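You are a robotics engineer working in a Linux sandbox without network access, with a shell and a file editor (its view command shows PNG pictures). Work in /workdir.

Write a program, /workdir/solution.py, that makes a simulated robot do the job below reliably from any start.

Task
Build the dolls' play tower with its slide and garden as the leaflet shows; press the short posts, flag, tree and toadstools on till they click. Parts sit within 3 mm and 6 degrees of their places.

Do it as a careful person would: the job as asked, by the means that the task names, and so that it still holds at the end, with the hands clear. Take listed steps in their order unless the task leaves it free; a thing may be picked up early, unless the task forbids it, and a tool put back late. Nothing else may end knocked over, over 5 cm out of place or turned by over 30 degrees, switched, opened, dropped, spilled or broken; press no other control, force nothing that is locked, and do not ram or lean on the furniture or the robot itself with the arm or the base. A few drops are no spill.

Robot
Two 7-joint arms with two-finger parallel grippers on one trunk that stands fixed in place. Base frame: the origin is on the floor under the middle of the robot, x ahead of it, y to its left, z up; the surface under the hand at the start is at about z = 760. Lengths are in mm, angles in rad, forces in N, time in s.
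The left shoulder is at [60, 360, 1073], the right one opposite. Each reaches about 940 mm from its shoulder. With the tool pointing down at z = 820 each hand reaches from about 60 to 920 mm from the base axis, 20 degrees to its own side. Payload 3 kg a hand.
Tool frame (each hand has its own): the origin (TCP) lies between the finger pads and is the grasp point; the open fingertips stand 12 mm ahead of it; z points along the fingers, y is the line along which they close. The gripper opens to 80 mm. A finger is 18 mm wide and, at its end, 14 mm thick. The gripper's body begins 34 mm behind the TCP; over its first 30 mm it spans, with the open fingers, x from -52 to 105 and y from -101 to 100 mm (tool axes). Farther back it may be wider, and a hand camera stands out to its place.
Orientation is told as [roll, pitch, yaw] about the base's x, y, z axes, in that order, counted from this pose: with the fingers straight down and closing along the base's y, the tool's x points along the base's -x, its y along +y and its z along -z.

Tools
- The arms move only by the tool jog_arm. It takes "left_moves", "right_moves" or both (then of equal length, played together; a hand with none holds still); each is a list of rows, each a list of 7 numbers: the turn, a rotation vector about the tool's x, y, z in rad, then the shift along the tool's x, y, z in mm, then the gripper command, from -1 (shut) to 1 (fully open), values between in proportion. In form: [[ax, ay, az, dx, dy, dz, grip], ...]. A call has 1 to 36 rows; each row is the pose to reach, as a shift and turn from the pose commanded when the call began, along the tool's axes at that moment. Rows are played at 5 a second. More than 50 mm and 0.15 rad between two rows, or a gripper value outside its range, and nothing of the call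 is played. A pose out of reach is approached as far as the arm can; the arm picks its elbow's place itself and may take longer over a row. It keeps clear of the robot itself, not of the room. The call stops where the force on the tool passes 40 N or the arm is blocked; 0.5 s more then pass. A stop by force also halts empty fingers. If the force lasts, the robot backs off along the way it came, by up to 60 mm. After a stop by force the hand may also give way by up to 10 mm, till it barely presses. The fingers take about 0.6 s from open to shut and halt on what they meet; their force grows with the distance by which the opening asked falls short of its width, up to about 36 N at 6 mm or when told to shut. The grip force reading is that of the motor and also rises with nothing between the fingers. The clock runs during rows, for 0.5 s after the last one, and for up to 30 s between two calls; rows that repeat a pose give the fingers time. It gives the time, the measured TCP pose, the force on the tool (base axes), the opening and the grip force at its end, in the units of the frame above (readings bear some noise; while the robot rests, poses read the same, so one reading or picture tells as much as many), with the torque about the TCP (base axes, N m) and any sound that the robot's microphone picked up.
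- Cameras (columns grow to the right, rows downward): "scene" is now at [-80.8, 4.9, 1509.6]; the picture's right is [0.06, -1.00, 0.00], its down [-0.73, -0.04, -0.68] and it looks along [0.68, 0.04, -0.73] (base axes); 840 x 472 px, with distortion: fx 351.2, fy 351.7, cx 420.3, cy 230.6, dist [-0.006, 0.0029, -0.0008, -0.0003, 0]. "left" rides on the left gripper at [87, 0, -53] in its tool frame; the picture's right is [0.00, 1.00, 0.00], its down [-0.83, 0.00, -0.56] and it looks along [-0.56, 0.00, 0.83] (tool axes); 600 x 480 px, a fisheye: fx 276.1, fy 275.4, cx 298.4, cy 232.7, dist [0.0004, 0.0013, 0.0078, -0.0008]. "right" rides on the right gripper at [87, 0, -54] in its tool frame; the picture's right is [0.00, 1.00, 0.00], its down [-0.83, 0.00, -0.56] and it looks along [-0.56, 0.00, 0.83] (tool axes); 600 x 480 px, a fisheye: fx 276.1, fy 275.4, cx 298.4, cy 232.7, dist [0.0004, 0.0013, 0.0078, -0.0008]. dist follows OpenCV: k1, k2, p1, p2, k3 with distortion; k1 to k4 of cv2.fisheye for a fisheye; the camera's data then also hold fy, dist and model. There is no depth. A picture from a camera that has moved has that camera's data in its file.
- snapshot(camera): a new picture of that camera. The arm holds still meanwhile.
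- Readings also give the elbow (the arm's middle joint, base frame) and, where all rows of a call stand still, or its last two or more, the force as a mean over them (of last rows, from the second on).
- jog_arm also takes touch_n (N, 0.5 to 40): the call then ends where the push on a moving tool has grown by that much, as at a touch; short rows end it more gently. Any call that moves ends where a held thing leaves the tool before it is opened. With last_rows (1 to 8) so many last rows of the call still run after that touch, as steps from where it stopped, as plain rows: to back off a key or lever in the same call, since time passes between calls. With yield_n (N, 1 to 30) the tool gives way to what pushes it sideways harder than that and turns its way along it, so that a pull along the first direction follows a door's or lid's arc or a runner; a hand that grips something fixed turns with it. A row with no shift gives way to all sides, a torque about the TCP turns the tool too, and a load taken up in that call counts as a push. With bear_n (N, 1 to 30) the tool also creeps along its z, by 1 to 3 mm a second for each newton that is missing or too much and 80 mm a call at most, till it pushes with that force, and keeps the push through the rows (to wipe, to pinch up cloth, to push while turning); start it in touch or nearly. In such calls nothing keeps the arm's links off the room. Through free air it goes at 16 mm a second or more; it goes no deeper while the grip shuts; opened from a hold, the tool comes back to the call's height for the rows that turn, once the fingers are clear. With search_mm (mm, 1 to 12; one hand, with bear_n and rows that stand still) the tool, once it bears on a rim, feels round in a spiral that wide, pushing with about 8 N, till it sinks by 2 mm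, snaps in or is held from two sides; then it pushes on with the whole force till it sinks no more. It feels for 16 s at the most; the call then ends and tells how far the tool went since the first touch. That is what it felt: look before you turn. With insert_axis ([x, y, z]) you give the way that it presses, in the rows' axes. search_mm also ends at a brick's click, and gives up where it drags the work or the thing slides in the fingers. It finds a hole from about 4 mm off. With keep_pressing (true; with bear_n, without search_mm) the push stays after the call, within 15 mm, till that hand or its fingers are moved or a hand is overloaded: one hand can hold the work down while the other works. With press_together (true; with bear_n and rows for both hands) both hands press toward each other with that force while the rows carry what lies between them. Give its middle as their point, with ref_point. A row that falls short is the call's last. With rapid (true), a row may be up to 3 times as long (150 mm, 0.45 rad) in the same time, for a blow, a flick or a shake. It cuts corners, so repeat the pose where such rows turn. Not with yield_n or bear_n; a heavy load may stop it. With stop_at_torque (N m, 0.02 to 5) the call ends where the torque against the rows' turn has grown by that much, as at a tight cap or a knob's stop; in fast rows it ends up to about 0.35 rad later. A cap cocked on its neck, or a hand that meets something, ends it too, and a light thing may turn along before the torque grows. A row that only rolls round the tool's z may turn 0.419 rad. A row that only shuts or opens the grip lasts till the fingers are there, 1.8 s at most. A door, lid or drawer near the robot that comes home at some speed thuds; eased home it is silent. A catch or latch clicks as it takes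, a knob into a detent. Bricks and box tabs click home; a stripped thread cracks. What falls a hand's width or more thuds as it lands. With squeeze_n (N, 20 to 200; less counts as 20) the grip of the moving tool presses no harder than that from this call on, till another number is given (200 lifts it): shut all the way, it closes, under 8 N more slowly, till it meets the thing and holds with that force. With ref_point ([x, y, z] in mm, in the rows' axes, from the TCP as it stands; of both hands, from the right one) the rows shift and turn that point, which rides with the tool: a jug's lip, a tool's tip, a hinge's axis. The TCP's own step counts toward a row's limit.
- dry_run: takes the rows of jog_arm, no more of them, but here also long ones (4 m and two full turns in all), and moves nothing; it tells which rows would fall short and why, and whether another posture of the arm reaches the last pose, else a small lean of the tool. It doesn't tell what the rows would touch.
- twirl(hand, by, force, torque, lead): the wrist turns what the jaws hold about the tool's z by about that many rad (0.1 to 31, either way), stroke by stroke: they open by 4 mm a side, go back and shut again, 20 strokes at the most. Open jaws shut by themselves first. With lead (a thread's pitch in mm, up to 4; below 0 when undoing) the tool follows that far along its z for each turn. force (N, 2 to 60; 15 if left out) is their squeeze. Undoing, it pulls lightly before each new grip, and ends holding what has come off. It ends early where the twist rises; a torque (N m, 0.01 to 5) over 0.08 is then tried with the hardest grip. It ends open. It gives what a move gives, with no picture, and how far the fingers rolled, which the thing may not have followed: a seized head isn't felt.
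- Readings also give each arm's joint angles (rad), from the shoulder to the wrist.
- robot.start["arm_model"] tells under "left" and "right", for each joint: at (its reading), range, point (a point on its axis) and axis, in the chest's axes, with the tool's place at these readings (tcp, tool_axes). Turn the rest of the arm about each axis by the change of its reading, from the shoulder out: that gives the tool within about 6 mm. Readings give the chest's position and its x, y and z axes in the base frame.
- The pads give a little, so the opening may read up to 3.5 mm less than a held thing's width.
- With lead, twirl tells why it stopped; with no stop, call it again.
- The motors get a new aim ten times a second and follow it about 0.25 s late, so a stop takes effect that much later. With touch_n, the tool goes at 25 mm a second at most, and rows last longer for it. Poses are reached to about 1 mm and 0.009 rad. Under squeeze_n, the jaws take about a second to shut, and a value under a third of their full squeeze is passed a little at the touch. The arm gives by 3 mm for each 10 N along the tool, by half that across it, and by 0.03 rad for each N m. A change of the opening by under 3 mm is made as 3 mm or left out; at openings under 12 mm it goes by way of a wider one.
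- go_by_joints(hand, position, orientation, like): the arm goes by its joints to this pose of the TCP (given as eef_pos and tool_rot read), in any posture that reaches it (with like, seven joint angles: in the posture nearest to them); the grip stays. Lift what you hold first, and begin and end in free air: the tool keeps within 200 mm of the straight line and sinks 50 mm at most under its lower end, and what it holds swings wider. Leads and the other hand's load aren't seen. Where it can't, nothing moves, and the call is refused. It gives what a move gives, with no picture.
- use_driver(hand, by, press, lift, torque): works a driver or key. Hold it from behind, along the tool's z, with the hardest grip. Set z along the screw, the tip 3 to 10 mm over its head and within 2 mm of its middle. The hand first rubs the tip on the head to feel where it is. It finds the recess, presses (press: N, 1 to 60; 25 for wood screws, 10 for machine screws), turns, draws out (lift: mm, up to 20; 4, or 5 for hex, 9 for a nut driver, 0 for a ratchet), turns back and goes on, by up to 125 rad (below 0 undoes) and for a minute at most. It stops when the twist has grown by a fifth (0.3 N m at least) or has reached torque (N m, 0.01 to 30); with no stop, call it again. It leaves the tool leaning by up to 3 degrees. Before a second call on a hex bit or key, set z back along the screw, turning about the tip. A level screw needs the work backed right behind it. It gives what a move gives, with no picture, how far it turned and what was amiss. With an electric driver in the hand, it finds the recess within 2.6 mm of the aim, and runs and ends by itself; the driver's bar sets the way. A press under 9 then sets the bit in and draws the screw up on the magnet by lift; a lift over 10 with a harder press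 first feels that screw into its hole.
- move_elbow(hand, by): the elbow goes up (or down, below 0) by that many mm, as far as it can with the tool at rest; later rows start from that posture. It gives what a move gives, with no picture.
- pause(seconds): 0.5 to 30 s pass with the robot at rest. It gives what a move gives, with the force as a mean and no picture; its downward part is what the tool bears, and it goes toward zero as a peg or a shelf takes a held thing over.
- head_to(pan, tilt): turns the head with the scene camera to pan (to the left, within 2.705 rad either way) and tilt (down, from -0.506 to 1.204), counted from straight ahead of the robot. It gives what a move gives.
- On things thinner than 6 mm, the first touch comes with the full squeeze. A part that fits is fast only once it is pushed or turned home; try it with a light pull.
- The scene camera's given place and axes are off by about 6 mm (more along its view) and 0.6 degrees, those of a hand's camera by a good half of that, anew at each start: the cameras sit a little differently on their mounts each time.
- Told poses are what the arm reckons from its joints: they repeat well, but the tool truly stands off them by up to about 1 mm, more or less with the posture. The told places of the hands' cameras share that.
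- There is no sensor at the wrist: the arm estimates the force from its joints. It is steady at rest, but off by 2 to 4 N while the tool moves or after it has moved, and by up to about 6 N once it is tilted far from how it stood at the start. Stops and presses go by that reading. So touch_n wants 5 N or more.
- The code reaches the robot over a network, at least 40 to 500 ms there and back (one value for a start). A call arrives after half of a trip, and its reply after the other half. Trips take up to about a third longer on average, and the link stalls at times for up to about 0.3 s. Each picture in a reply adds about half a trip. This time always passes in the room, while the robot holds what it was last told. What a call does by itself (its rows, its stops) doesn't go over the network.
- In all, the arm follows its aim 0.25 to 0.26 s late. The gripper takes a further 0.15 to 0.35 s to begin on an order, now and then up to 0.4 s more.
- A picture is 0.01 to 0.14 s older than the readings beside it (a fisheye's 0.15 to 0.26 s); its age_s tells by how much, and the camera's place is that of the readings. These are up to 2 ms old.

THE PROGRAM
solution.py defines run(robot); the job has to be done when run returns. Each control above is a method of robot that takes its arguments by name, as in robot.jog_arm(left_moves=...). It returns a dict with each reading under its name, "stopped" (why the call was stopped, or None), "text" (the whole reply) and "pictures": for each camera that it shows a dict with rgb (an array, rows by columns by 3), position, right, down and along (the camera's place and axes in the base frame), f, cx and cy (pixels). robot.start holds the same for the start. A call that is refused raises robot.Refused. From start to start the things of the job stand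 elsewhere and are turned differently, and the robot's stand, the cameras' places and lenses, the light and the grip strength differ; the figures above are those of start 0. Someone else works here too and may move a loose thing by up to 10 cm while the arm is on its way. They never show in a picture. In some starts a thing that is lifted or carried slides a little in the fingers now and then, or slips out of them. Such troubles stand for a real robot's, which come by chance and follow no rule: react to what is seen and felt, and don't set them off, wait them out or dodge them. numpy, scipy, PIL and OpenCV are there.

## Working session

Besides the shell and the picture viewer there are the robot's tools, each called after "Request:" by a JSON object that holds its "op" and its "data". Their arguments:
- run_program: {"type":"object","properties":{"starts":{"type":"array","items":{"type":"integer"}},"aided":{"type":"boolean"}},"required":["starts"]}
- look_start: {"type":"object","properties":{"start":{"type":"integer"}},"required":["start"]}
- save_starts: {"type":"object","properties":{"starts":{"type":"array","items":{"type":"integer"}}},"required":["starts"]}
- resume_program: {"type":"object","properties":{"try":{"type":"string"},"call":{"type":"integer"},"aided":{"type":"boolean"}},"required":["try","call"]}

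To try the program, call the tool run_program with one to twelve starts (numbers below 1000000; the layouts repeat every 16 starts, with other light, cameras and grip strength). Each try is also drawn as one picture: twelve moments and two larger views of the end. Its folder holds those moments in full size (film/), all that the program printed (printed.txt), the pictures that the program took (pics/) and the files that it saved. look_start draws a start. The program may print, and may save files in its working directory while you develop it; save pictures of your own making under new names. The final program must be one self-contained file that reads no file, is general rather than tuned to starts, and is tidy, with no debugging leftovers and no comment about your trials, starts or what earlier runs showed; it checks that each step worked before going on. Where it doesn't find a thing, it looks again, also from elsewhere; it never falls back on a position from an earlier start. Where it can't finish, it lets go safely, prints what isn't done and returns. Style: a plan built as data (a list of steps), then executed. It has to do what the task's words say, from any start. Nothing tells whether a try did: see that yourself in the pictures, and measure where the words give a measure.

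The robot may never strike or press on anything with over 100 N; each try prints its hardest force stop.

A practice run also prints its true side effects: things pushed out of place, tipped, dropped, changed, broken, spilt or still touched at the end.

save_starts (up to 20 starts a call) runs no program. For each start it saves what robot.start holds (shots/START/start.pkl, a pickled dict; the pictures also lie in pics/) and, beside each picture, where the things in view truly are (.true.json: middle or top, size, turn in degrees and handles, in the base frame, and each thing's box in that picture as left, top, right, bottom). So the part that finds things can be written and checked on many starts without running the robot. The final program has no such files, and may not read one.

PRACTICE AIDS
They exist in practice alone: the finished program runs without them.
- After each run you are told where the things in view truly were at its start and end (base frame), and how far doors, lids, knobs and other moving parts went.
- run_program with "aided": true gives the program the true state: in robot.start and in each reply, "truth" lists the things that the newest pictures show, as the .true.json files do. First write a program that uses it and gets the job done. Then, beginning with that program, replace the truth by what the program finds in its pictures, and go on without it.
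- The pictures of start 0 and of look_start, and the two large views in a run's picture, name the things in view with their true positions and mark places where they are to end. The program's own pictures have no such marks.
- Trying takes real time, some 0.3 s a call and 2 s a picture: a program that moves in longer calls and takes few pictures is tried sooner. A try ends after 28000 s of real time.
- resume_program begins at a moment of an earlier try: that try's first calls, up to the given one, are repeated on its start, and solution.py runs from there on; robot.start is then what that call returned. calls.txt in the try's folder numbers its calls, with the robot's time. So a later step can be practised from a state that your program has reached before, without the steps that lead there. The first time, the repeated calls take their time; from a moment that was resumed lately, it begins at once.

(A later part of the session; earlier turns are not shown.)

```bash
cd /workdir; wc -l src/*.py dev/*.py; ls runs | tail -20; cat src/a_geometry.py src/b_models.py
```

```text
   210 src/a_geometry.py
   165 src/b_models.py
   285 src/c_vision.py
   203 src/d_arm.py
   244 src/e_table.py
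   215 src/f_planner.py
   113 src/g_survey.py
   174 src/h_hands.py
    67 src/i_builder.py
    25 dev/cal1.py
    27 dev/colstat.py
   101 dev/core.py
   101 dev/lib.py
    24 dev/r2.py
    30 dev/r3.py
    18 dev/r4.py
    13 dev/r5.py
    53 dev/rec.py
    47 dev/refine.py
    16 dev/sideview.py
    34 dev/synth.py
     6 dev/t1.py
    17 dev/t10.py
    15 dev/t11.py
    18 dev/t12.py
    15 dev/t13.py
     6 dev/t14.py
    15 dev/t15.py
    25 dev/t2.py
     9 dev/t3.py
    19 dev/t4.py
    11 dev/t5.py
     7 dev/t6.py
    15 dev/t7.py
    21 dev/t8.py
    17 dev/t9.py
    19 dev/x1.py
    21 dev/x2.py
     3 dev/x_survey.py
  2424 total
002_start1
003_start0
004_start6
005_start6
006_start6
007_start6
008_start0
008_start5
009_start0
010_start0
011_start0
012_start0
013_start0
014_start0
014_start7
import math
from dataclasses import dataclass, field
from functools import cache, cached_property
from itertools import islice

import cv2
import numpy as np
from scipy import ndimage
from scipy.spatial import ConvexHull, cKDTree
from scipy.spatial.transform import Rotation

# ---------------------------------------------------------------------------
# Poses (4 x 4 matrices, mm)
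# ---------------------------------------------------------------------------

UP = np.array([0.0, 0.0, 1.0])
DEG = math.pi / 180
FINGERS_DOWN = np.diag([-1.0, 1.0, -1.0, 1.0])


def shift(x=0.0, y=0.0, z=0.0):
    pose = np.eye(4)
    pose[:3, 3] = x, y, z
    return pose


def turn(x=0.0, y=0.0, z=0.0):
    """The pose that turns by a rotation vector."""
    pose = np.eye(4)
    pose[:3, :3] = cv2.Rodrigues(np.array([x, y, z], float))[0]
    return pose


def nudge(six):
    return shift(*six[:3]) @ turn(*six[3:])


def inverse(pose):
    back = np.eye(4)
    back[:3, :3] = pose[:3, :3].T
    back[:3, 3] = -pose[:3, :3].T @ pose[:3, 3]
    return back


def apply(pose, points):
    return np.asarray(points, float) @ pose[:3, :3].T + pose[:3, 3]


def rotation_vector(pose):
    return Rotation.from_matrix(pose[:3, :3]).as_rotvec()


def unit(vectors):
    return vectors / (np.linalg.norm(vectors, axis=-1, keepdims=True) + 1e-12)


def heading(pose):
    return math.atan2(pose[1, 0], pose[0, 0])


def lean(pose):
    """The angle between a pose's z axis and the vertical."""
    return math.acos(np.clip(pose[2, 2], -1, 1))


def wrap(angle, period=2 * math.pi):
    return (angle + period / 2) % period - period / 2


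def distance(a, b):
    return float(np.linalg.norm(a[:3, 3] - b[:3, 3]))


def angle_between(a, b):
    return float(np.linalg.norm(rotation_vector(inverse(a) @ b)))


def blend(a, b, share):
    """The pose that lies a share of the way from a to b."""
    pose = a @ turn(*rotation_vector(inverse(a) @ b) * share)
    pose[:3, 3] = a[:3, 3] + (b[:3, 3] - a[:3, 3]) * share
    return pose


# ---------------------------------------------------------------------------
# Shapes: unions of convex pieces
# ---------------------------------------------------------------------------

class Shape:
    """A solid that knows its outline from any eye point and what rays and points meet it."""

    def __init__(self, pieces, spacing=1.5):
        planes, self.first, samples = [], [], []
        for piece in pieces:
            hull = ConvexHull(piece)
            self.first.append(sum(map(len, planes)))
            planes.append(np.unique(hull.equations.round(6), axis=0))
            samples.append(self._edge_samples(hull, spacing))
        self.pieces = pieces
        self.planes = np.vstack(planes).astype(np.float32)
        self.corners = np.vstack(pieces)
        samples = np.vstack(samples)
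        samples = samples[self.gap(samples[:, :3]) > -0.05]
        self.points, self.tangents, self.side_a, self.side_b = np.hsplit(samples, 4)
        self.low, self.high = self.corners.min(0), self.corners.max(0)
        self.middle = (self.low + self.high) / 2
        self.radius = np.linalg.norm(self.corners - self.middle, axis=1).max()

    @staticmethod
    def _edge_samples(hull, spacing):
        face, corner = np.nonzero(hull.neighbors > np.arange(len(hull.simplices))[:, None])
        side_a = hull.equations[face, :3]
        side_b = hull.equations[hull.neighbors[face, corner], :3]
        start = hull.points[hull.simplices[face, (corner + 1) % 3]]
        run = hull.points[hull.simplices[face, (corner + 2) % 3]] - start
        count = np.ceil(np.linalg.norm(run, axis=1) / spacing).astype(int)
        count[(side_a * side_b).sum(1) > 1 - 1e-7] = 0
        edge = np.repeat(np.arange(len(count)), count)
        rank = np.arange(len(edge)) - (np.cumsum(count) - count)[edge] + 0.5
        step = run[edge] / count[edge, None]
        return np.hstack([start[edge] + step * rank[:, None], step, side_a[edge], side_b[edge]])

    @cached_property
    def surface(self):
        """Points all over the surface, about 3 mm apart."""
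        points, random = [self.corners, self.points], np.random.default_rng(0)
        for piece in self.pieces:
            faces = piece[ConvexHull(piece).simplices]
            areas = np.linalg.norm(np.cross(faces[:, 1] - faces[:, 0], faces[:, 2] - faces[:, 0]), axis=1) / 2
            faces = np.repeat(faces, (areas / 5).astype(int), axis=0)
            points.append((random.dirichlet((1, 1, 1), len(faces))[..., None] * faces).sum(1))
        points = np.vstack(points)
        points = points[np.unique((points / 3).round(), axis=0, return_index=True)[1]]
        return points[self.gap(points) > -0.05]

    def gap(self, points):
        """About how far the points are from the solid; below 0 inside."""
        heights = points.astype(np.float32) @ self.planes[:, :3].T + self.planes[:, 3]
        return np.maximum.reduceat(heights, self.first, axis=1).min(1)

    def entry(self, eye, rays):
        """How far from the eye each ray enters the solid; infinite where it misses."""
        slope = rays.astype(np.float32) @ self.planes[:, :3].T
        slope[slope == 0] = 1e-9
        reach = -(self.planes[:, :3] @ eye.astype(np.float32) + self.planes[:, 3]) / slope
        enter = np.maximum.reduceat(np.where(slope < 0, reach, 0), self.first, axis=1)
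        leave = np.minimum.reduceat(np.where(slope > 0, reach, np.inf), self.first, axis=1)
        return np.where(enter < leave, enter, np.inf).min(1)

    def outline(self, eye, most=500):
        """Points on the outline, their tangents, and the directions out of it."""
        sight = self.points - eye
        on_rim = np.flatnonzero(((sight * self.side_a).sum(1) > 0) != ((sight * self.side_b).sum(1) > 0))
        on_rim = on_rim[::len(on_rim) // (3 * most) + 1]
        rays = unit(sight[on_rim])
        outward = unit(np.cross(rays, self.tangents[on_rim]))
        outward *= np.sign((outward * (self.side_a + self.side_b)[on_rim]).sum(1))[:, None]
        free = np.isinf(self.entry(eye, rays + 0.001 * outward))
        free[free] = np.isinf(self.entry(eye, (rays + 0.008 * outward)[free]))
        return self.points[on_rim][free], self.tangents[on_rim][free], outward[free]


def ring(radius, z, x=0.0, y=0.0, sides=24):
    angles = (np.arange(sides) + 0.5) * 2 * math.pi / sides
    return np.column_stack([x + radius * np.cos(angles), y + radius * np.sin(angles), np.full(sides, z)])


def turned(profile, x=0.0, y=0.0, sides=24):
    """A convex piece that is round about z, from (radius, z) pairs."""
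    return np.vstack([ring(radius, z, x, y, sides) for radius, z in profile])


def box(xs, ys, zs):
    return np.array([[x, y, z] for x in xs for y in ys for z in zs], float)


def slab(corners, zs):
    """A convex outline in x, y, drawn out along z."""
    return np.array([[x, y, z] for x, y in corners for z in zs], float)


def panel(corners, ys):
    """A convex outline in x, z, drawn out along y."""
    return np.array([[x, y, z] for x, z in corners for y in ys], float)


def rounded(half_x, half_y, radius):
    """The outline of a rectangle with round corners."""
    arc = np.linspace(0, math.pi / 2, 6)
    return [(sx * (half_x - radius + radius * math.cos(a)), sy * (half_y - radius + radius * math.sin(a)))
            for sx in (-1, 1) for sy in (-1, 1) for a in arc]


def rod(radius, low, high, x=0.0, y=0.0):
    return turned([(radius, low), (radius, high)], x, y)


def both_sides(corners, inner, outer):
    return [panel(corners, (inner, outer)), panel(corners, (-inner, -outer))]


def strip(upper, lower):
    """The four-cornered pieces of the band between two lines of points."""
    return [[upper[k], upper[k + 1], lower[k + 1], lower[k]] for k in range(len(upper) - 1)]


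def fourfold(pieces):
    return [apply(turn(z=k * math.pi / 2), piece) for k in range(4) for piece in pieces]


# ---------------------------------------------------------------------------
# The kit (z = 0 at each part's foot)
# ---------------------------------------------------------------------------

@dataclass
class Pinch:
    """A way for the pads to hold a part."""
    point: tuple              # the middle between the pads
    width: float
    yaws: tuple = (0,)        # degrees about the part's z; at 0 the fingers close along its y
    backs: tuple = (2,)       # how far the TCP may stand back from the point, best first
    cost: float = 0.0
    cant: float = 0.0         # by how many degrees a thin wall swings into line with pads that meet it askew


@dataclass(eq=False)
class Kind:
    """A sort of thing: its shape, its colour and how it can be held."""
    name: str
    colour: str
    pieces: list              # what shows in that colour
    folds: int                # how many turns about z leave it alike; 0 if it is round
    pinches: list = field(default_factory=list)
    body: list = None         # the pieces of the solid, where they differ from those that show
    marks: list = field(default_factory=list)     # (pieces, colour) of patches on it
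    raised: float = 0.0       # how far above the tray's floor its holder keeps it

    def __post_init__(self):
        spacing = 3 if np.ptp(np.vstack(self.pieces)) > 150 else 1.5
        self.looks = [(Shape(pieces, spacing), colour) for pieces, colour in [(self.pieces, self.colour)] + self.marks]
        self.solid = Shape(self.body or self.pieces, 3)
        count = self.folds or 24
        self.turns = [turn(z=2 * math.pi * k / count) for k in range(count)]
        foot = self.solid.corners[self.solid.corners[:, 2] < 0.5]
        self.stands = np.ptp(foot[:, :2], axis=0).min() > 12


TOWER = shift(-38, 22)
CORNERS = [(-40, -40), (-40, 40), (40, -40), (40, 40)]
POST_SOCKETS = [(TOWER[0, 3] + x, TOWER[1, 3] + y) for x, y in CORNERS]
TREE_SOCKET = (92, -52)
TOADSTOOL_PINS = [(-84, -60), (-24, -60)]
STONES = [(14, -66), (33, -54), (52, -42)]
TRAY_FLOOR, PLATE_TOP = 4.0, 8.0

TRAY = Kind("tray", "sand", [box((-182, 182), (-90, 90), (0, 13))], 2)
TRAY_RIM = Shape([box((-182, 182), (side * 86, side * 90), (12, 13)) for side in (-1, 1)]
                 + [box((side * 178, side * 182), (-90, 90), (12, 13)) for side in (-1, 1)], 3)

LAWN = np.vstack([slab(rounded(130, 85, 14), (0, 7)), slab(rounded(129, 84, 13), (8,))])
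PLATE = Kind(
    "plate", "lawn", [LAWN], 1,
    body=([LAWN] + [rod(9.5, 8, 20, *at) for at in POST_SOCKETS + [TREE_SOCKET]] + [rod(3.8, 8, 17.5, *at) for at in TOADSTOOL_PINS]
          + [apply(TOWER, wall) for wall in fourfold([box((23, 25.5), (-25.5, 25.5), (8, 13))])]),
    marks=[([apply(shift(*at) @ turn(z=0.5), rod(1, 8.07, 8.1) * [8, 6, 1]) for at in STONES], "sand")])
PLATE_HOLES = Shape([rod(5.3, 19.2, 19.23, *at) for at in POST_SOCKETS + [TREE_SOCKET]])

SANDPIT = Kind(
    "sandpit", "blue", [box((-22, 22), (-22, 22), (0, 18))], 4,
    [Pinch((x, 0, 13), 44, backs=(7, 9, 10.5), cost=abs(x) / 8) for x in (0, -8, 8)])

SHORT_POST = Kind(
    "short post", "purple",
    [turned([(3.7, 0), (4.9, 1.3), (4.9, 11.3)]), rod(8, 11.3, 37), rod(7.6, 37, 57), turned([(4.7, 57), (4.7, 78.3), (3.5, 79.5)])],
    0, [Pinch((0, 0, 50), 15.2, backs=(4, 8, 10.5))], raised=1)

TALL_POST = Kind(
    "tall post", "magenta", [rod(8.5, 0, 17), rod(7.5, 17, 81.5), turned([(4.5, 81.5), (4.5, 88.2), (3.4, 89.4)])],
    0, [Pinch((0, 0, 62), 15, backs=(3, 10.5)), Pinch((0, 0, 70), 15, backs=(3,), cost=0.3)])

DECK = Kind(
    "deck", "yellow",
    fourfold([slab([(max(x, 46.5), y) for x, y in rounded(52, 52, 6) if x > 0], (0, 8.5)), box((16, 39.5), (-35, 35), (0, 8.5)),
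              box((39.5, 46.5), (15.5, 34.2), (0, 8.5)), box((39.5, 46.5), (-34.2, -15.5), (0, 8.5))]),
    4, [Pinch((0, 34, 4), 36, yaws=(0, 180), backs=(7, 9.5))], raised=8)

RAILING = Kind(
    "railing", "white",
    [box((-13.5, 13.5), (-2.8, 2.8), (0, 8)), box((-28, 28), (-2.9, 2.9), (8, 15)), box((-28, 28), (-2.9, 2.9), (29.5, 35))]
    + [panel([(x - 4.5, 15), (x + 4.5, 15), (x + 4.5, 38.5), (x + 2.2, 42.5), (x - 2.2, 42.5), (x - 4.5, 38.5)], (-2.8, 2.8))
       for x in (-23.5, -7.9, 7.9, 23.5)],
    2, [Pinch((x, 0, 33), 6, backs=(3, 8, 11), cost=abs(x) / 20, cant=8) for x in (0, -21, 21)]
    + [Pinch((0, 0, 32), 56, yaws=(90,), backs=(4, 12), cost=8)], raised=1)

ROOF = Kind(
    "roof", "teal",
    [np.vstack([box((-56, 56), (-56, 56), (9, 12.5)), box((-10.5, 10.5), (-10.5, 10.5), (37.5,))]), rod(9.8, 37.5, 51.2),
     turned([(3.8, 51.2), (3.8, 58.5), (2.9, 59.5)])] + [rod(10.2, 0, 9, *at) for at in CORNERS],
    4, [Pinch((0, 0, 45), 20, yaws=range(0, 90, 15), backs=(7.5, 10))])

TRUNK = Kind(
    "trunk", "brown",
    [turned([(3.7, 0), (5, 1.3), (5, 11.2)]), turned([(9.5, 11.2), (7.5, 17.5)]), turned([(7.5, 17.5), (7, 51)]),
     turned([(7, 51), (7.6, 57)]), turned([(3.9, 57), (3.9, 64.7), (3, 65.7)])],
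    0, [Pinch((0, 0, 42), 15, backs=(3, 10.5))], raised=1)

CROWN = Kind(
    "crown", "leaf", [turned([(12, 10), (20, 14.5), (22.8, 19), (22.9, 28.5), (19, 37.3), (10, 46.2)]), rod(8.6, 0, 10)],
    0, [Pinch((0, 0, 24), 45.5, backs=(3, 7))])

CAP = turned([(14.9, 15.2), (14.9, 22), (11.2, 26), (6.5, 29.3)])
TOADSTOOL = Kind("toadstool", "red", [CAP], 0, [Pinch((0, 0, 19), 29.5, backs=(3, 7))], body=[CAP, rod(8.5, 0, 15.2)])

FLAG = Kind(
    "flag", "red", [turned([(7.7, 0), (7.7, 15), (2, 17)]), rod(1.8, 17, 41), panel([(0, 27), (22.5, 33), (0, 39)], (-0.7, 0.7))],
    1, [Pinch((0, 0, 9), 15.4, yaws=(0, 180), backs=(6, 8, 10.5))]
    + [Pinch((0, 0, 9), 15.4, yaws=(by, -by, 180 + by, 180 - by), backs=(6, 8), cost=by / 40) for by in (15, 30)])

LADDER = Kind(
    "ladder", "teal",
    both_sides([(-23.6, 0), (11, 0), (11, 78.5), (1, 78.5), (-23.6, 8)], 21.3, 24)
    + [box((x, x + 11), (-22, 22), (z - 1.25, z + 1.25)) for x, z in ((-18.6, 16.4), (-12.7, 32.9), (-7, 49.4))]
    + [box((8.5, 27.3), (-24, 24), (65.8, 68.2)), box((20.4, 25), (-14, 14), (58.5, 65.8))],
    1, [Pinch((-2, 0, 58), 48, yaws=(0, 180), backs=(3, 8)), Pinch((-5, 0, 48), 48, yaws=(0, 180), backs=(3, 8), cost=0.5)])
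LADDER_TAB = 22.7

SLIDE_WALL = [(-46.6, 78.7), (-35, 74.5), (-24, 66.7), (-8, 51.7), (0, 43.9), (10, 34.8), (20, 27.3), (30, 21.5), (45, 16.5), (63, 13.5)]
SLIDE_BED = [(-46.6, 65.3), (-35, 61.1), (-24, 53.7), (-8, 39.1), (0, 31), (10, 21.7), (20, 13.7), (30, 8), (45, 2.5), (63, 0)]
SLIDE = Kind(
    "slide", "pink",
    [piece for part in strip(SLIDE_WALL, SLIDE_BED) for piece in both_sides(part, 22.5, 25)]
    + [panel(part, (-22.5, 22.5)) for part in strip([(x, z + 2.8) for x, z in SLIDE_BED], SLIDE_BED)]
    + both_sides([(-46.6, 0), (-24, 0), (-33, 34), (-46.6, 34)], 22.5, 25)
    + both_sides([(-46.6, 34), (-33, 34), (-30, 58), (-46.6, 66)], 22.5, 25)
    + [box((-63.8, -46.6), (-25, 25), (65.6, 68)), box((-61.8, -57), (-14, 14), (58, 65.6))],
    1, [Pinch((-28, 0, 63), 50, yaws=(0, 180), backs=(2, 6))]
    + [Pinch((-34, y, 69), 2.5, yaws=(0, 180), backs=(9, 11), cost=3, cant=13) for y in (-23.75, 23.75)])
SLIDE_TAB = -59.4

KIT = [(ROOF, 1), (DECK, 1), (SLIDE, 1), (LADDER, 1), (CROWN, 1), (SANDPIT, 1), (SHORT_POST, 4), (TALL_POST, 4),
       (TOADSTOOL, 2), (TRUNK, 1), (FLAG, 1), (RAILING, 2)]


# ---------------------------------------------------------------------------
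# The plan: the leaflet's steps in their order
# ---------------------------------------------------------------------------

@dataclass(eq=False)
class Step:
    """One part goes to its seat, straight down."""
    name: str
    kind: Kind
    seat: np.ndarray          # in the plate's frame
    travel: float             # from where it first overlaps what takes it down to the seat
    host: Kind = None         # the parts that take it, if not the plate
    clicks: bool = False


SLOT = 43.0
PLAN = [
    Step("sandpit", SANDPIT, TOWER @ shift(z=8), 5),
    *[Step(f"short post {k + 1}", SHORT_POST, shift(*at, 8.6), 11.5, clicks=True) for k, at in enumerate(POST_SOCKETS)],
    Step("deck", DECK, TOWER @ shift(z=65.6), 22.5, SHORT_POST),
    Step("ladder", LADDER, TOWER @ shift(-SLOT - LADDER_TAB, 0, 8.2), 7.5, DECK),
    Step("slide", SLIDE, TOWER @ shift(SLOT - SLIDE_TAB, 0, 8.2), 8, DECK),
    *[Step(f"railing {k + 1}", RAILING, TOWER @ shift(0, y, 66), 8, DECK) for k, y in enumerate((-SLOT, SLOT))],
    *[Step(f"tall post {k + 1}", TALL_POST, shift(*at, 74), 14, SHORT_POST) for k, at in enumerate(POST_SOCKETS)],
    Step("roof", ROOF, TOWER @ shift(z=155.6), 8, TALL_POST),
    Step("trunk", TRUNK, shift(*TREE_SOCKET, 8.7), 11.5, clicks=True),
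    Step("flag", FLAG, TOWER @ shift(z=206.8), 8.5, ROOF, clicks=True),
    *[Step(f"toadstool {k + 1}", TOADSTOOL, shift(*at, 8), 9.5, clicks=True) for k, at in enumerate(TOADSTOOL_PINS)],
    Step("crown", CROWN, shift(*TREE_SOCKET, 65.7), 9, TRUNK, clicks=True),
]
```

```bash
cd /workdir; cat src/c_vision.py
```

```text
# ---------------------------------------------------------------------------
# Pictures and fitting outlines to them
# ---------------------------------------------------------------------------

# Hue (degrees), its tolerance and the least saturation of each colour.
HUES = {
    "red": (1, 11, 0.50), "brown": (22, 9, 0.45), "yellow": (45, 12, 0.66), "lawn": (93, 22, 0.30),
    "leaf": (131, 18, 0.33), "teal": (188, 18, 0.33), "blue": (222, 15, 0.36), "purple": (269, 20, 0.24),
    "magenta": (316, 17, 0.26), "pink": (343, 14, 0.20), "sand": (40, 22, 0.14),
}
# By about how many pixels blur may make a whole outline look larger or smaller.
EDGE_SWELL = 0.25


def ramp(values, middle, width):
    return np.clip((values - middle) / width + 0.5, 0, 1)


def told_pose(picture):
    """The camera's pose as the robot tells it."""
    left, _, right = np.linalg.svd(np.array([picture["right"], picture["down"], picture["along"]], float).T)
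    pose = shift(*picture["position"])
    pose[:3, :3] = left @ right
    return pose


class View:
    """A hand camera's picture with its lens, its pose, and how likely each pixel has a colour."""

    def __init__(self, picture, arm):
        self.arm, self.told = arm, told_pose(picture)
        self.focal = np.array([picture["f"], picture.get("fy", picture["f"])], float)
        self.centre = np.array([picture["cx"], picture["cy"]], float)
        self.dist = np.array(picture.get("dist", np.zeros(4)), float)
        rgb = np.asarray(picture["rgb"], np.float32)[..., :3] / 255
        self.size = np.array(rgb.shape[1::-1])
        gripper_white = np.median(rgb[-40:-10, 200:-200].reshape(-1, 3), axis=0) + 1e-3
        self.rgb = rgb * (gripper_white.mean() / gripper_white).astype(np.float32)
        self.hsv = cv2.cvtColor(cv2.GaussianBlur(self.rgb, (0, 0), 0.7), cv2.COLOR_RGB2HSV)
        self.maps = {}

    @property
    def pose(self):
        return self.told @ self.arm.mount

    def _bend(self, angle):
        square = angle * angle
        k = self.dist
        return 1 + square * (k[0] + square * (k[1] + square * (k[2] + square * k[3])))

    def pixels(self, points):
        """Where points in the camera's frame show."""
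        off = np.hypot(points[..., :1], points[..., 1:2]) + 1e-9
        angle = np.arctan2(off, points[..., 2:])
        return points[..., :2] / off * angle * self._bend(np.minimum(angle, 1.3)) * self.focal + self.centre

    def rays(self, pixels):
        """The directions in the camera's frame that show at these pixels."""
        flat = (pixels - self.centre) / self.focal
        bent = np.linalg.norm(flat, axis=-1, keepdims=True) + 1e-9
        angle = bent
        for _ in range(5):
            angle = bent / self._bend(angle)
        return np.concatenate([flat / bent * np.sin(angle), np.cos(angle)], -1)

    def shows(self, pixels, margin=4):
        inside = ((pixels > margin) & (pixels < self.size - 1 - margin)).all(-1)
        return inside & (np.linalg.norm((pixels - self.centre) / self.focal, axis=-1) < 1.05)

    @cached_property
    def open_part(self):
        """1 where the picture shows the room, 0 outside the lens's circle and on the hand."""
        pixels = np.mgrid[:self.size[1]:4, :self.size[0]:4][::-1].transpose(1, 2, 0) + 1.5
        camera = inverse(self.tool) @ self.pose
        free = np.isinf(self.hand.entry(camera[:3, 3], self.rays(pixels.reshape(-1, 2)) @ camera[:3, :3].T))
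        free = free.reshape(pixels.shape[:2]) & self.shows(pixels)
        return cv2.resize(free.astype(np.float32), tuple(map(int, self.size)))

    def likely(self, colour):
        if colour not in self.maps:
            hue, saturation, value = cv2.split(self.hsv)
            if colour in HUES:
                middle, tolerance, least = HUES[colour]
                chance = (ramp(-np.abs(wrap(hue - middle, 360)), -tolerance, tolerance / 2)
                          * ramp(saturation, least, 0.12) * ramp(value, 0.08, 0.06))
            elif colour == "white":
                chance = ramp(-saturation, -0.19, 0.1) * ramp(value, 0.28, 0.1)
            else:
                chance = ramp(-value / (cv2.blur(value, (41, 41)) + 1e-3), -0.55, 0.3)
            self.maps[colour] = chance.astype(np.float32)
        return self.maps[colour]


def sample(image, pixels):
    """The image's values at a two-dimensional array of pixels."""
    return cv2.remap(image, pixels.astype(np.float32), None, cv2.INTER_LINEAR)


@dataclass
class Edges:
    """Outline points of a model and the picture's edges that were found beside them."""
    points: np.ndarray
    normals: np.ndarray
    weights: np.ndarray
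    sought: float
    focal: float

    def misses(self, pose):
        """By how many pixels the points miss their edges, with the model at this pose in the camera's frame."""
        return (unit(apply(pose, self.points)) * self.normals).sum(1) * self.focal


def find_edges(view, shape, colour, pose, reach, blockers=()):
    """Seeks the rim of a colour within reach (pixels) of the outline of a shape at a pose in the camera's frame."""
    points, tangents, outward = shape.outline(inverse(pose)[:3, 3])
    seen = apply(pose, points)
    tangents, outward = tangents @ pose[:3, :3].T, outward @ pose[:3, :3].T
    depth, rays = np.linalg.norm(seen, axis=1), unit(seen)
    pixels = view.pixels(seen)
    keep = view.shows(pixels)
    for other, other_pose in blockers:
        back = inverse(other_pose)
        for side in (-0.008, 0.008):
            keep[keep] = other.entry(back[:3, 3], (rays + side * outward)[keep] @ back[:3, :3].T) > depth[keep] - 1
    if not keep.any():
        return Edges(np.zeros((0, 3)), np.zeros((0, 3)), np.zeros(0), 0.0, view.focal[0])
    points, tangents, outward, depth, rays, pixels = (a[keep] for a in (points, tangents, outward, depth, rays, pixels))
    lengths = np.minimum(np.linalg.norm(np.cross(rays, tangents), axis=1) / depth * view.focal[0], 3)
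    across = unit(view.pixels(rays + 0.002 * outward) - pixels)

    pad = 9
    offsets = np.arange(-int(2 * reach) - pad, int(2 * reach) + pad + 1) / 2
    lines = pixels[:, None] + across[:, None] * offsets[:, None]
    summed = np.cumsum(sample(view.likely(colour), lines), axis=1)
    spots = np.arange(pad, len(offsets) - pad)
    drop = (summed[:, spots - 1] - summed[:, spots - 5] - summed[:, spots + 4] + summed[:, spots]) / 4
    best = np.argmax(drop * (1 - 0.4 * (offsets[spots] / reach) ** 2), axis=1)
    row = np.arange(len(points))
    found = drop[row, best] > 0.35
    spot = spots[best]

    colours = sample(view.rgb, lines)[row[:, None], spot[:, None] + np.arange(-7, 8)]
    contrast = unit(colours[:, 2:5].mean(1) - colours[:, 10:13].mean(1))
    profile = (colours * contrast[:, None]).sum(2)
    slope = profile[:, :-4] + profile[:, 1:-3] - profile[:, 3:-1] - profile[:, 4:]
    peak = np.argmax(slope[:, 1:-1], axis=1) + 1
    before, at, after = (slope[row, peak + k] for k in (-1, 0, 1))
    found &= (at >= before) & (at >= after) & (at > 0.02)
    fine = 0.5 * (before - after) / np.minimum(before - 2 * at + after, -1e-6)
    offset = offsets[spot] + (peak - 5 + np.clip(fine, -1, 1)) / 2

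    normals = unit(np.cross(view.rays(pixels + across * offset[:, None]), tangents))
    normals *= np.sign((normals * outward).sum(1))[:, None]
    return Edges(points[found], normals[found], lengths[found], float(lengths.sum()), view.focal[0])


@dataclass
class Fit:
    values: np.ndarray
    covariance: np.ndarray
    matched: float
    sought: float

    @property
    def spread(self):
        return np.sqrt(np.diag(self.covariance))

    @property
    def share(self):
        """The part of the visible outline that lies on an edge."""
        return self.matched / max(self.sought, 1.0)


def fit(sights, poses_at, sigmas, reaches=(8, 4, 2), start=None):
    """Finds the values that lay outlines best on the pictures' edges.

    sights lists (view, shape, colour, blockers); poses_at(values) gives each sight's pose in its camera's
    frame; sigmas tell how far from 0 each value is expected.
    """
    sigmas = np.append(sigmas, EDGE_SWELL)
    values = np.zeros(len(sigmas)) if start is None else np.append(start, 0.0)
    for reach in reaches:
        edges = [find_edges(view, shape, colour, pose, reach, blockers)
                 for (view, shape, colour, blockers), pose in zip(sights, poses_at(values[:-1]))]
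        lengths = np.concatenate([e.weights for e in edges])

        def misses(at):
            return np.concatenate([e.misses(pose) for e, pose in zip(edges, poses_at(at[:-1]))]) + at[-1]

        now = misses(values)
        slopes = np.column_stack([(misses(values + 1e-5 * step) - now) / 1e-5 for step in np.eye(len(values))])
        change = np.zeros(len(values))
        for scale in np.geomspace(reach / 1.5, max(reach / 5, 0.4), 6):
            weights = 0.3 * lengths / (1 + ((now + slopes @ change) / scale) ** 2) ** 2
            stiffness = slopes.T @ (slopes * weights[:, None]) + np.diag(sigmas ** -2)
            change = -np.linalg.solve(stiffness, slopes.T @ (weights * now) + values / sigmas ** 2)
        values = values + change
    matched = lengths[np.abs(misses(values)) < 1.2].sum()
    return Fit(values[:-1], np.linalg.inv(stiffness)[:-1, :-1], matched, sum(e.sought for e in edges))


def level_grid(step):
    """Points at z = 0 all over the part of the table that the arms may reach."""
    return np.stack(np.meshgrid(np.arange(250, 1050, step), np.arange(-700, 700, step), 0.0, indexing="ij"), -1)[:, :, 0]


def flat_guesses(views, kind, floor):
    """Lists (score, pose) where a large flat rectangle of the kind's colour may lie."""
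    step, half = 5.0, kind.looks[0][0].high
    cells = level_grid(step) + UP * (floor + half[2])
    votes, voters = 0, 0.2
    for view in views:
        pixels = view.pixels(apply(inverse(view.pose), cells))
        shown = sample(view.open_part, pixels)
        votes, voters = votes + sample(view.likely(kind.colour), pixels) * shown, voters + shown
    span = np.arange(-46, 47) * step
    window = np.stack(np.meshgrid(span, span, 0.0, indexing="ij"), -1)[:, :, 0]
    yaws = np.arange(0, math.pi, 3 * DEG)
    scores = []
    for yaw in yaws:
        outside = (np.abs(apply(turn(z=-yaw), window)[..., :2]) - half[:2]).max(-1)
        within, band = outside < 0, (outside > 3) & (outside < 18)
        scores.append(cv2.filter2D(votes / voters, -1, within / within.sum() - band / band.sum(), borderType=cv2.BORDER_CONSTANT))
    best, best_yaw = np.max(scores, axis=0), yaws[np.argmax(scores, axis=0)]
    peaks = np.argwhere((best == cv2.dilate(best, np.ones((25, 25), np.uint8))) & (best > 0.15))
    return [(float(best[i, j]), shift(*cells[i, j, :2], floor) @ turn(z=best_yaw[i, j] + flip))
            for i, j in peaks for flip in (0, math.pi)[:2 // kind.folds]]


def likely_cells(views, kind, cells, step):
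    """Marks the cells of a level grid where the views show a patch of the kind's colour that is not too large."""
    radius = kind.solid.radius / step
    near, large = (np.ones((2 * int(size * radius) + 1,) * 2, np.uint8) for size in (0.45, 1.1))
    votes, voters = 0, 0
    for view in views:
        pixels = view.pixels(apply(inverse(view.pose), cells))
        shown = sample(view.open_part, pixels)
        patch = (sample(view.likely(kind.colour), pixels) * shown > 0.5).astype(np.uint8)
        votes = votes + cv2.dilate(cv2.morphologyEx(patch, cv2.MORPH_TOPHAT, large), near) * shown
        voters = voters + shown
    return votes > np.maximum(0.6 * voters, 0.5)


def outline_scores(views, kind, pose, offsets, width):
    """How well the kind's outline parts its colour from the rest, at a pose shifted by each of the offsets."""
    shape = kind.looks[0][0]
    total, weight = 0, 0.3
    for view in views:
        in_camera = inverse(view.pose) @ pose
        shifts = offsets @ view.pose[:3, :3]
        middles = apply(in_camera, shape.middle) + shifts
        shown = sample(view.open_part, view.pixels(middles)[None])[0]
        points, _, outward = shape.outline(inverse(in_camera)[:3, 3], 30)
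        if not shown.any() or not len(points):
            continue
        aside = outward * max(width, 1.5 * np.linalg.norm(middles[0]) / view.focal[0])
        pixels = view.pixels((apply(in_camera, np.vstack([points - aside, points + aside])) + shifts[:, None]).astype(np.float32))
        inner, outer = np.hsplit(sample(view.likely(kind.colour), pixels), 2)
        open_part = sample(view.open_part, pixels[:, len(points):])
        total = total + ((inner - outer) * open_part).mean(1) * shown
        weight = weight + open_part.mean(1) * shown
    return total / weight + np.zeros(len(offsets))


def guesses(views, kind, rest, floor, allowed):
    """Lists (score, pose) where the kind may lie in a resting pose; floor and allowed are functions of points."""
    middle = apply(rest, kind.looks[0][0].middle)
    step = float(np.clip(kind.solid.radius / 16, 2.5, 8))
    cells = level_grid(step)
    cells[..., 2] = floor(cells) + middle[2]
    cells = cells[likely_cells(views, kind, cells, step) & allowed(cells)]
    folds = kind.folds if lean(rest) < 0.1 else 1
    yaws = np.arange(0, 2 * math.pi / folds, min(1.8 * step / kind.solid.radius, 0.3)) if folds else [0.0]
    tiles = np.unique(cells[:, :2] // (14 * step), axis=0, return_inverse=True)[1].ravel()
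    found = []
    for tile in np.unique(tiles):
        spots = cells[tiles == tile]
        for yaw in yaws:
            pose = shift(*spots.mean(0)) @ turn(z=yaw) @ shift(*-middle) @ rest
            offsets = spots - spots.mean(0)
            scores = outline_scores(views, kind, pose, offsets, step)
            found.append((float(scores.max()), shift(*offsets[scores.argmax()]) @ pose))
    return found
```

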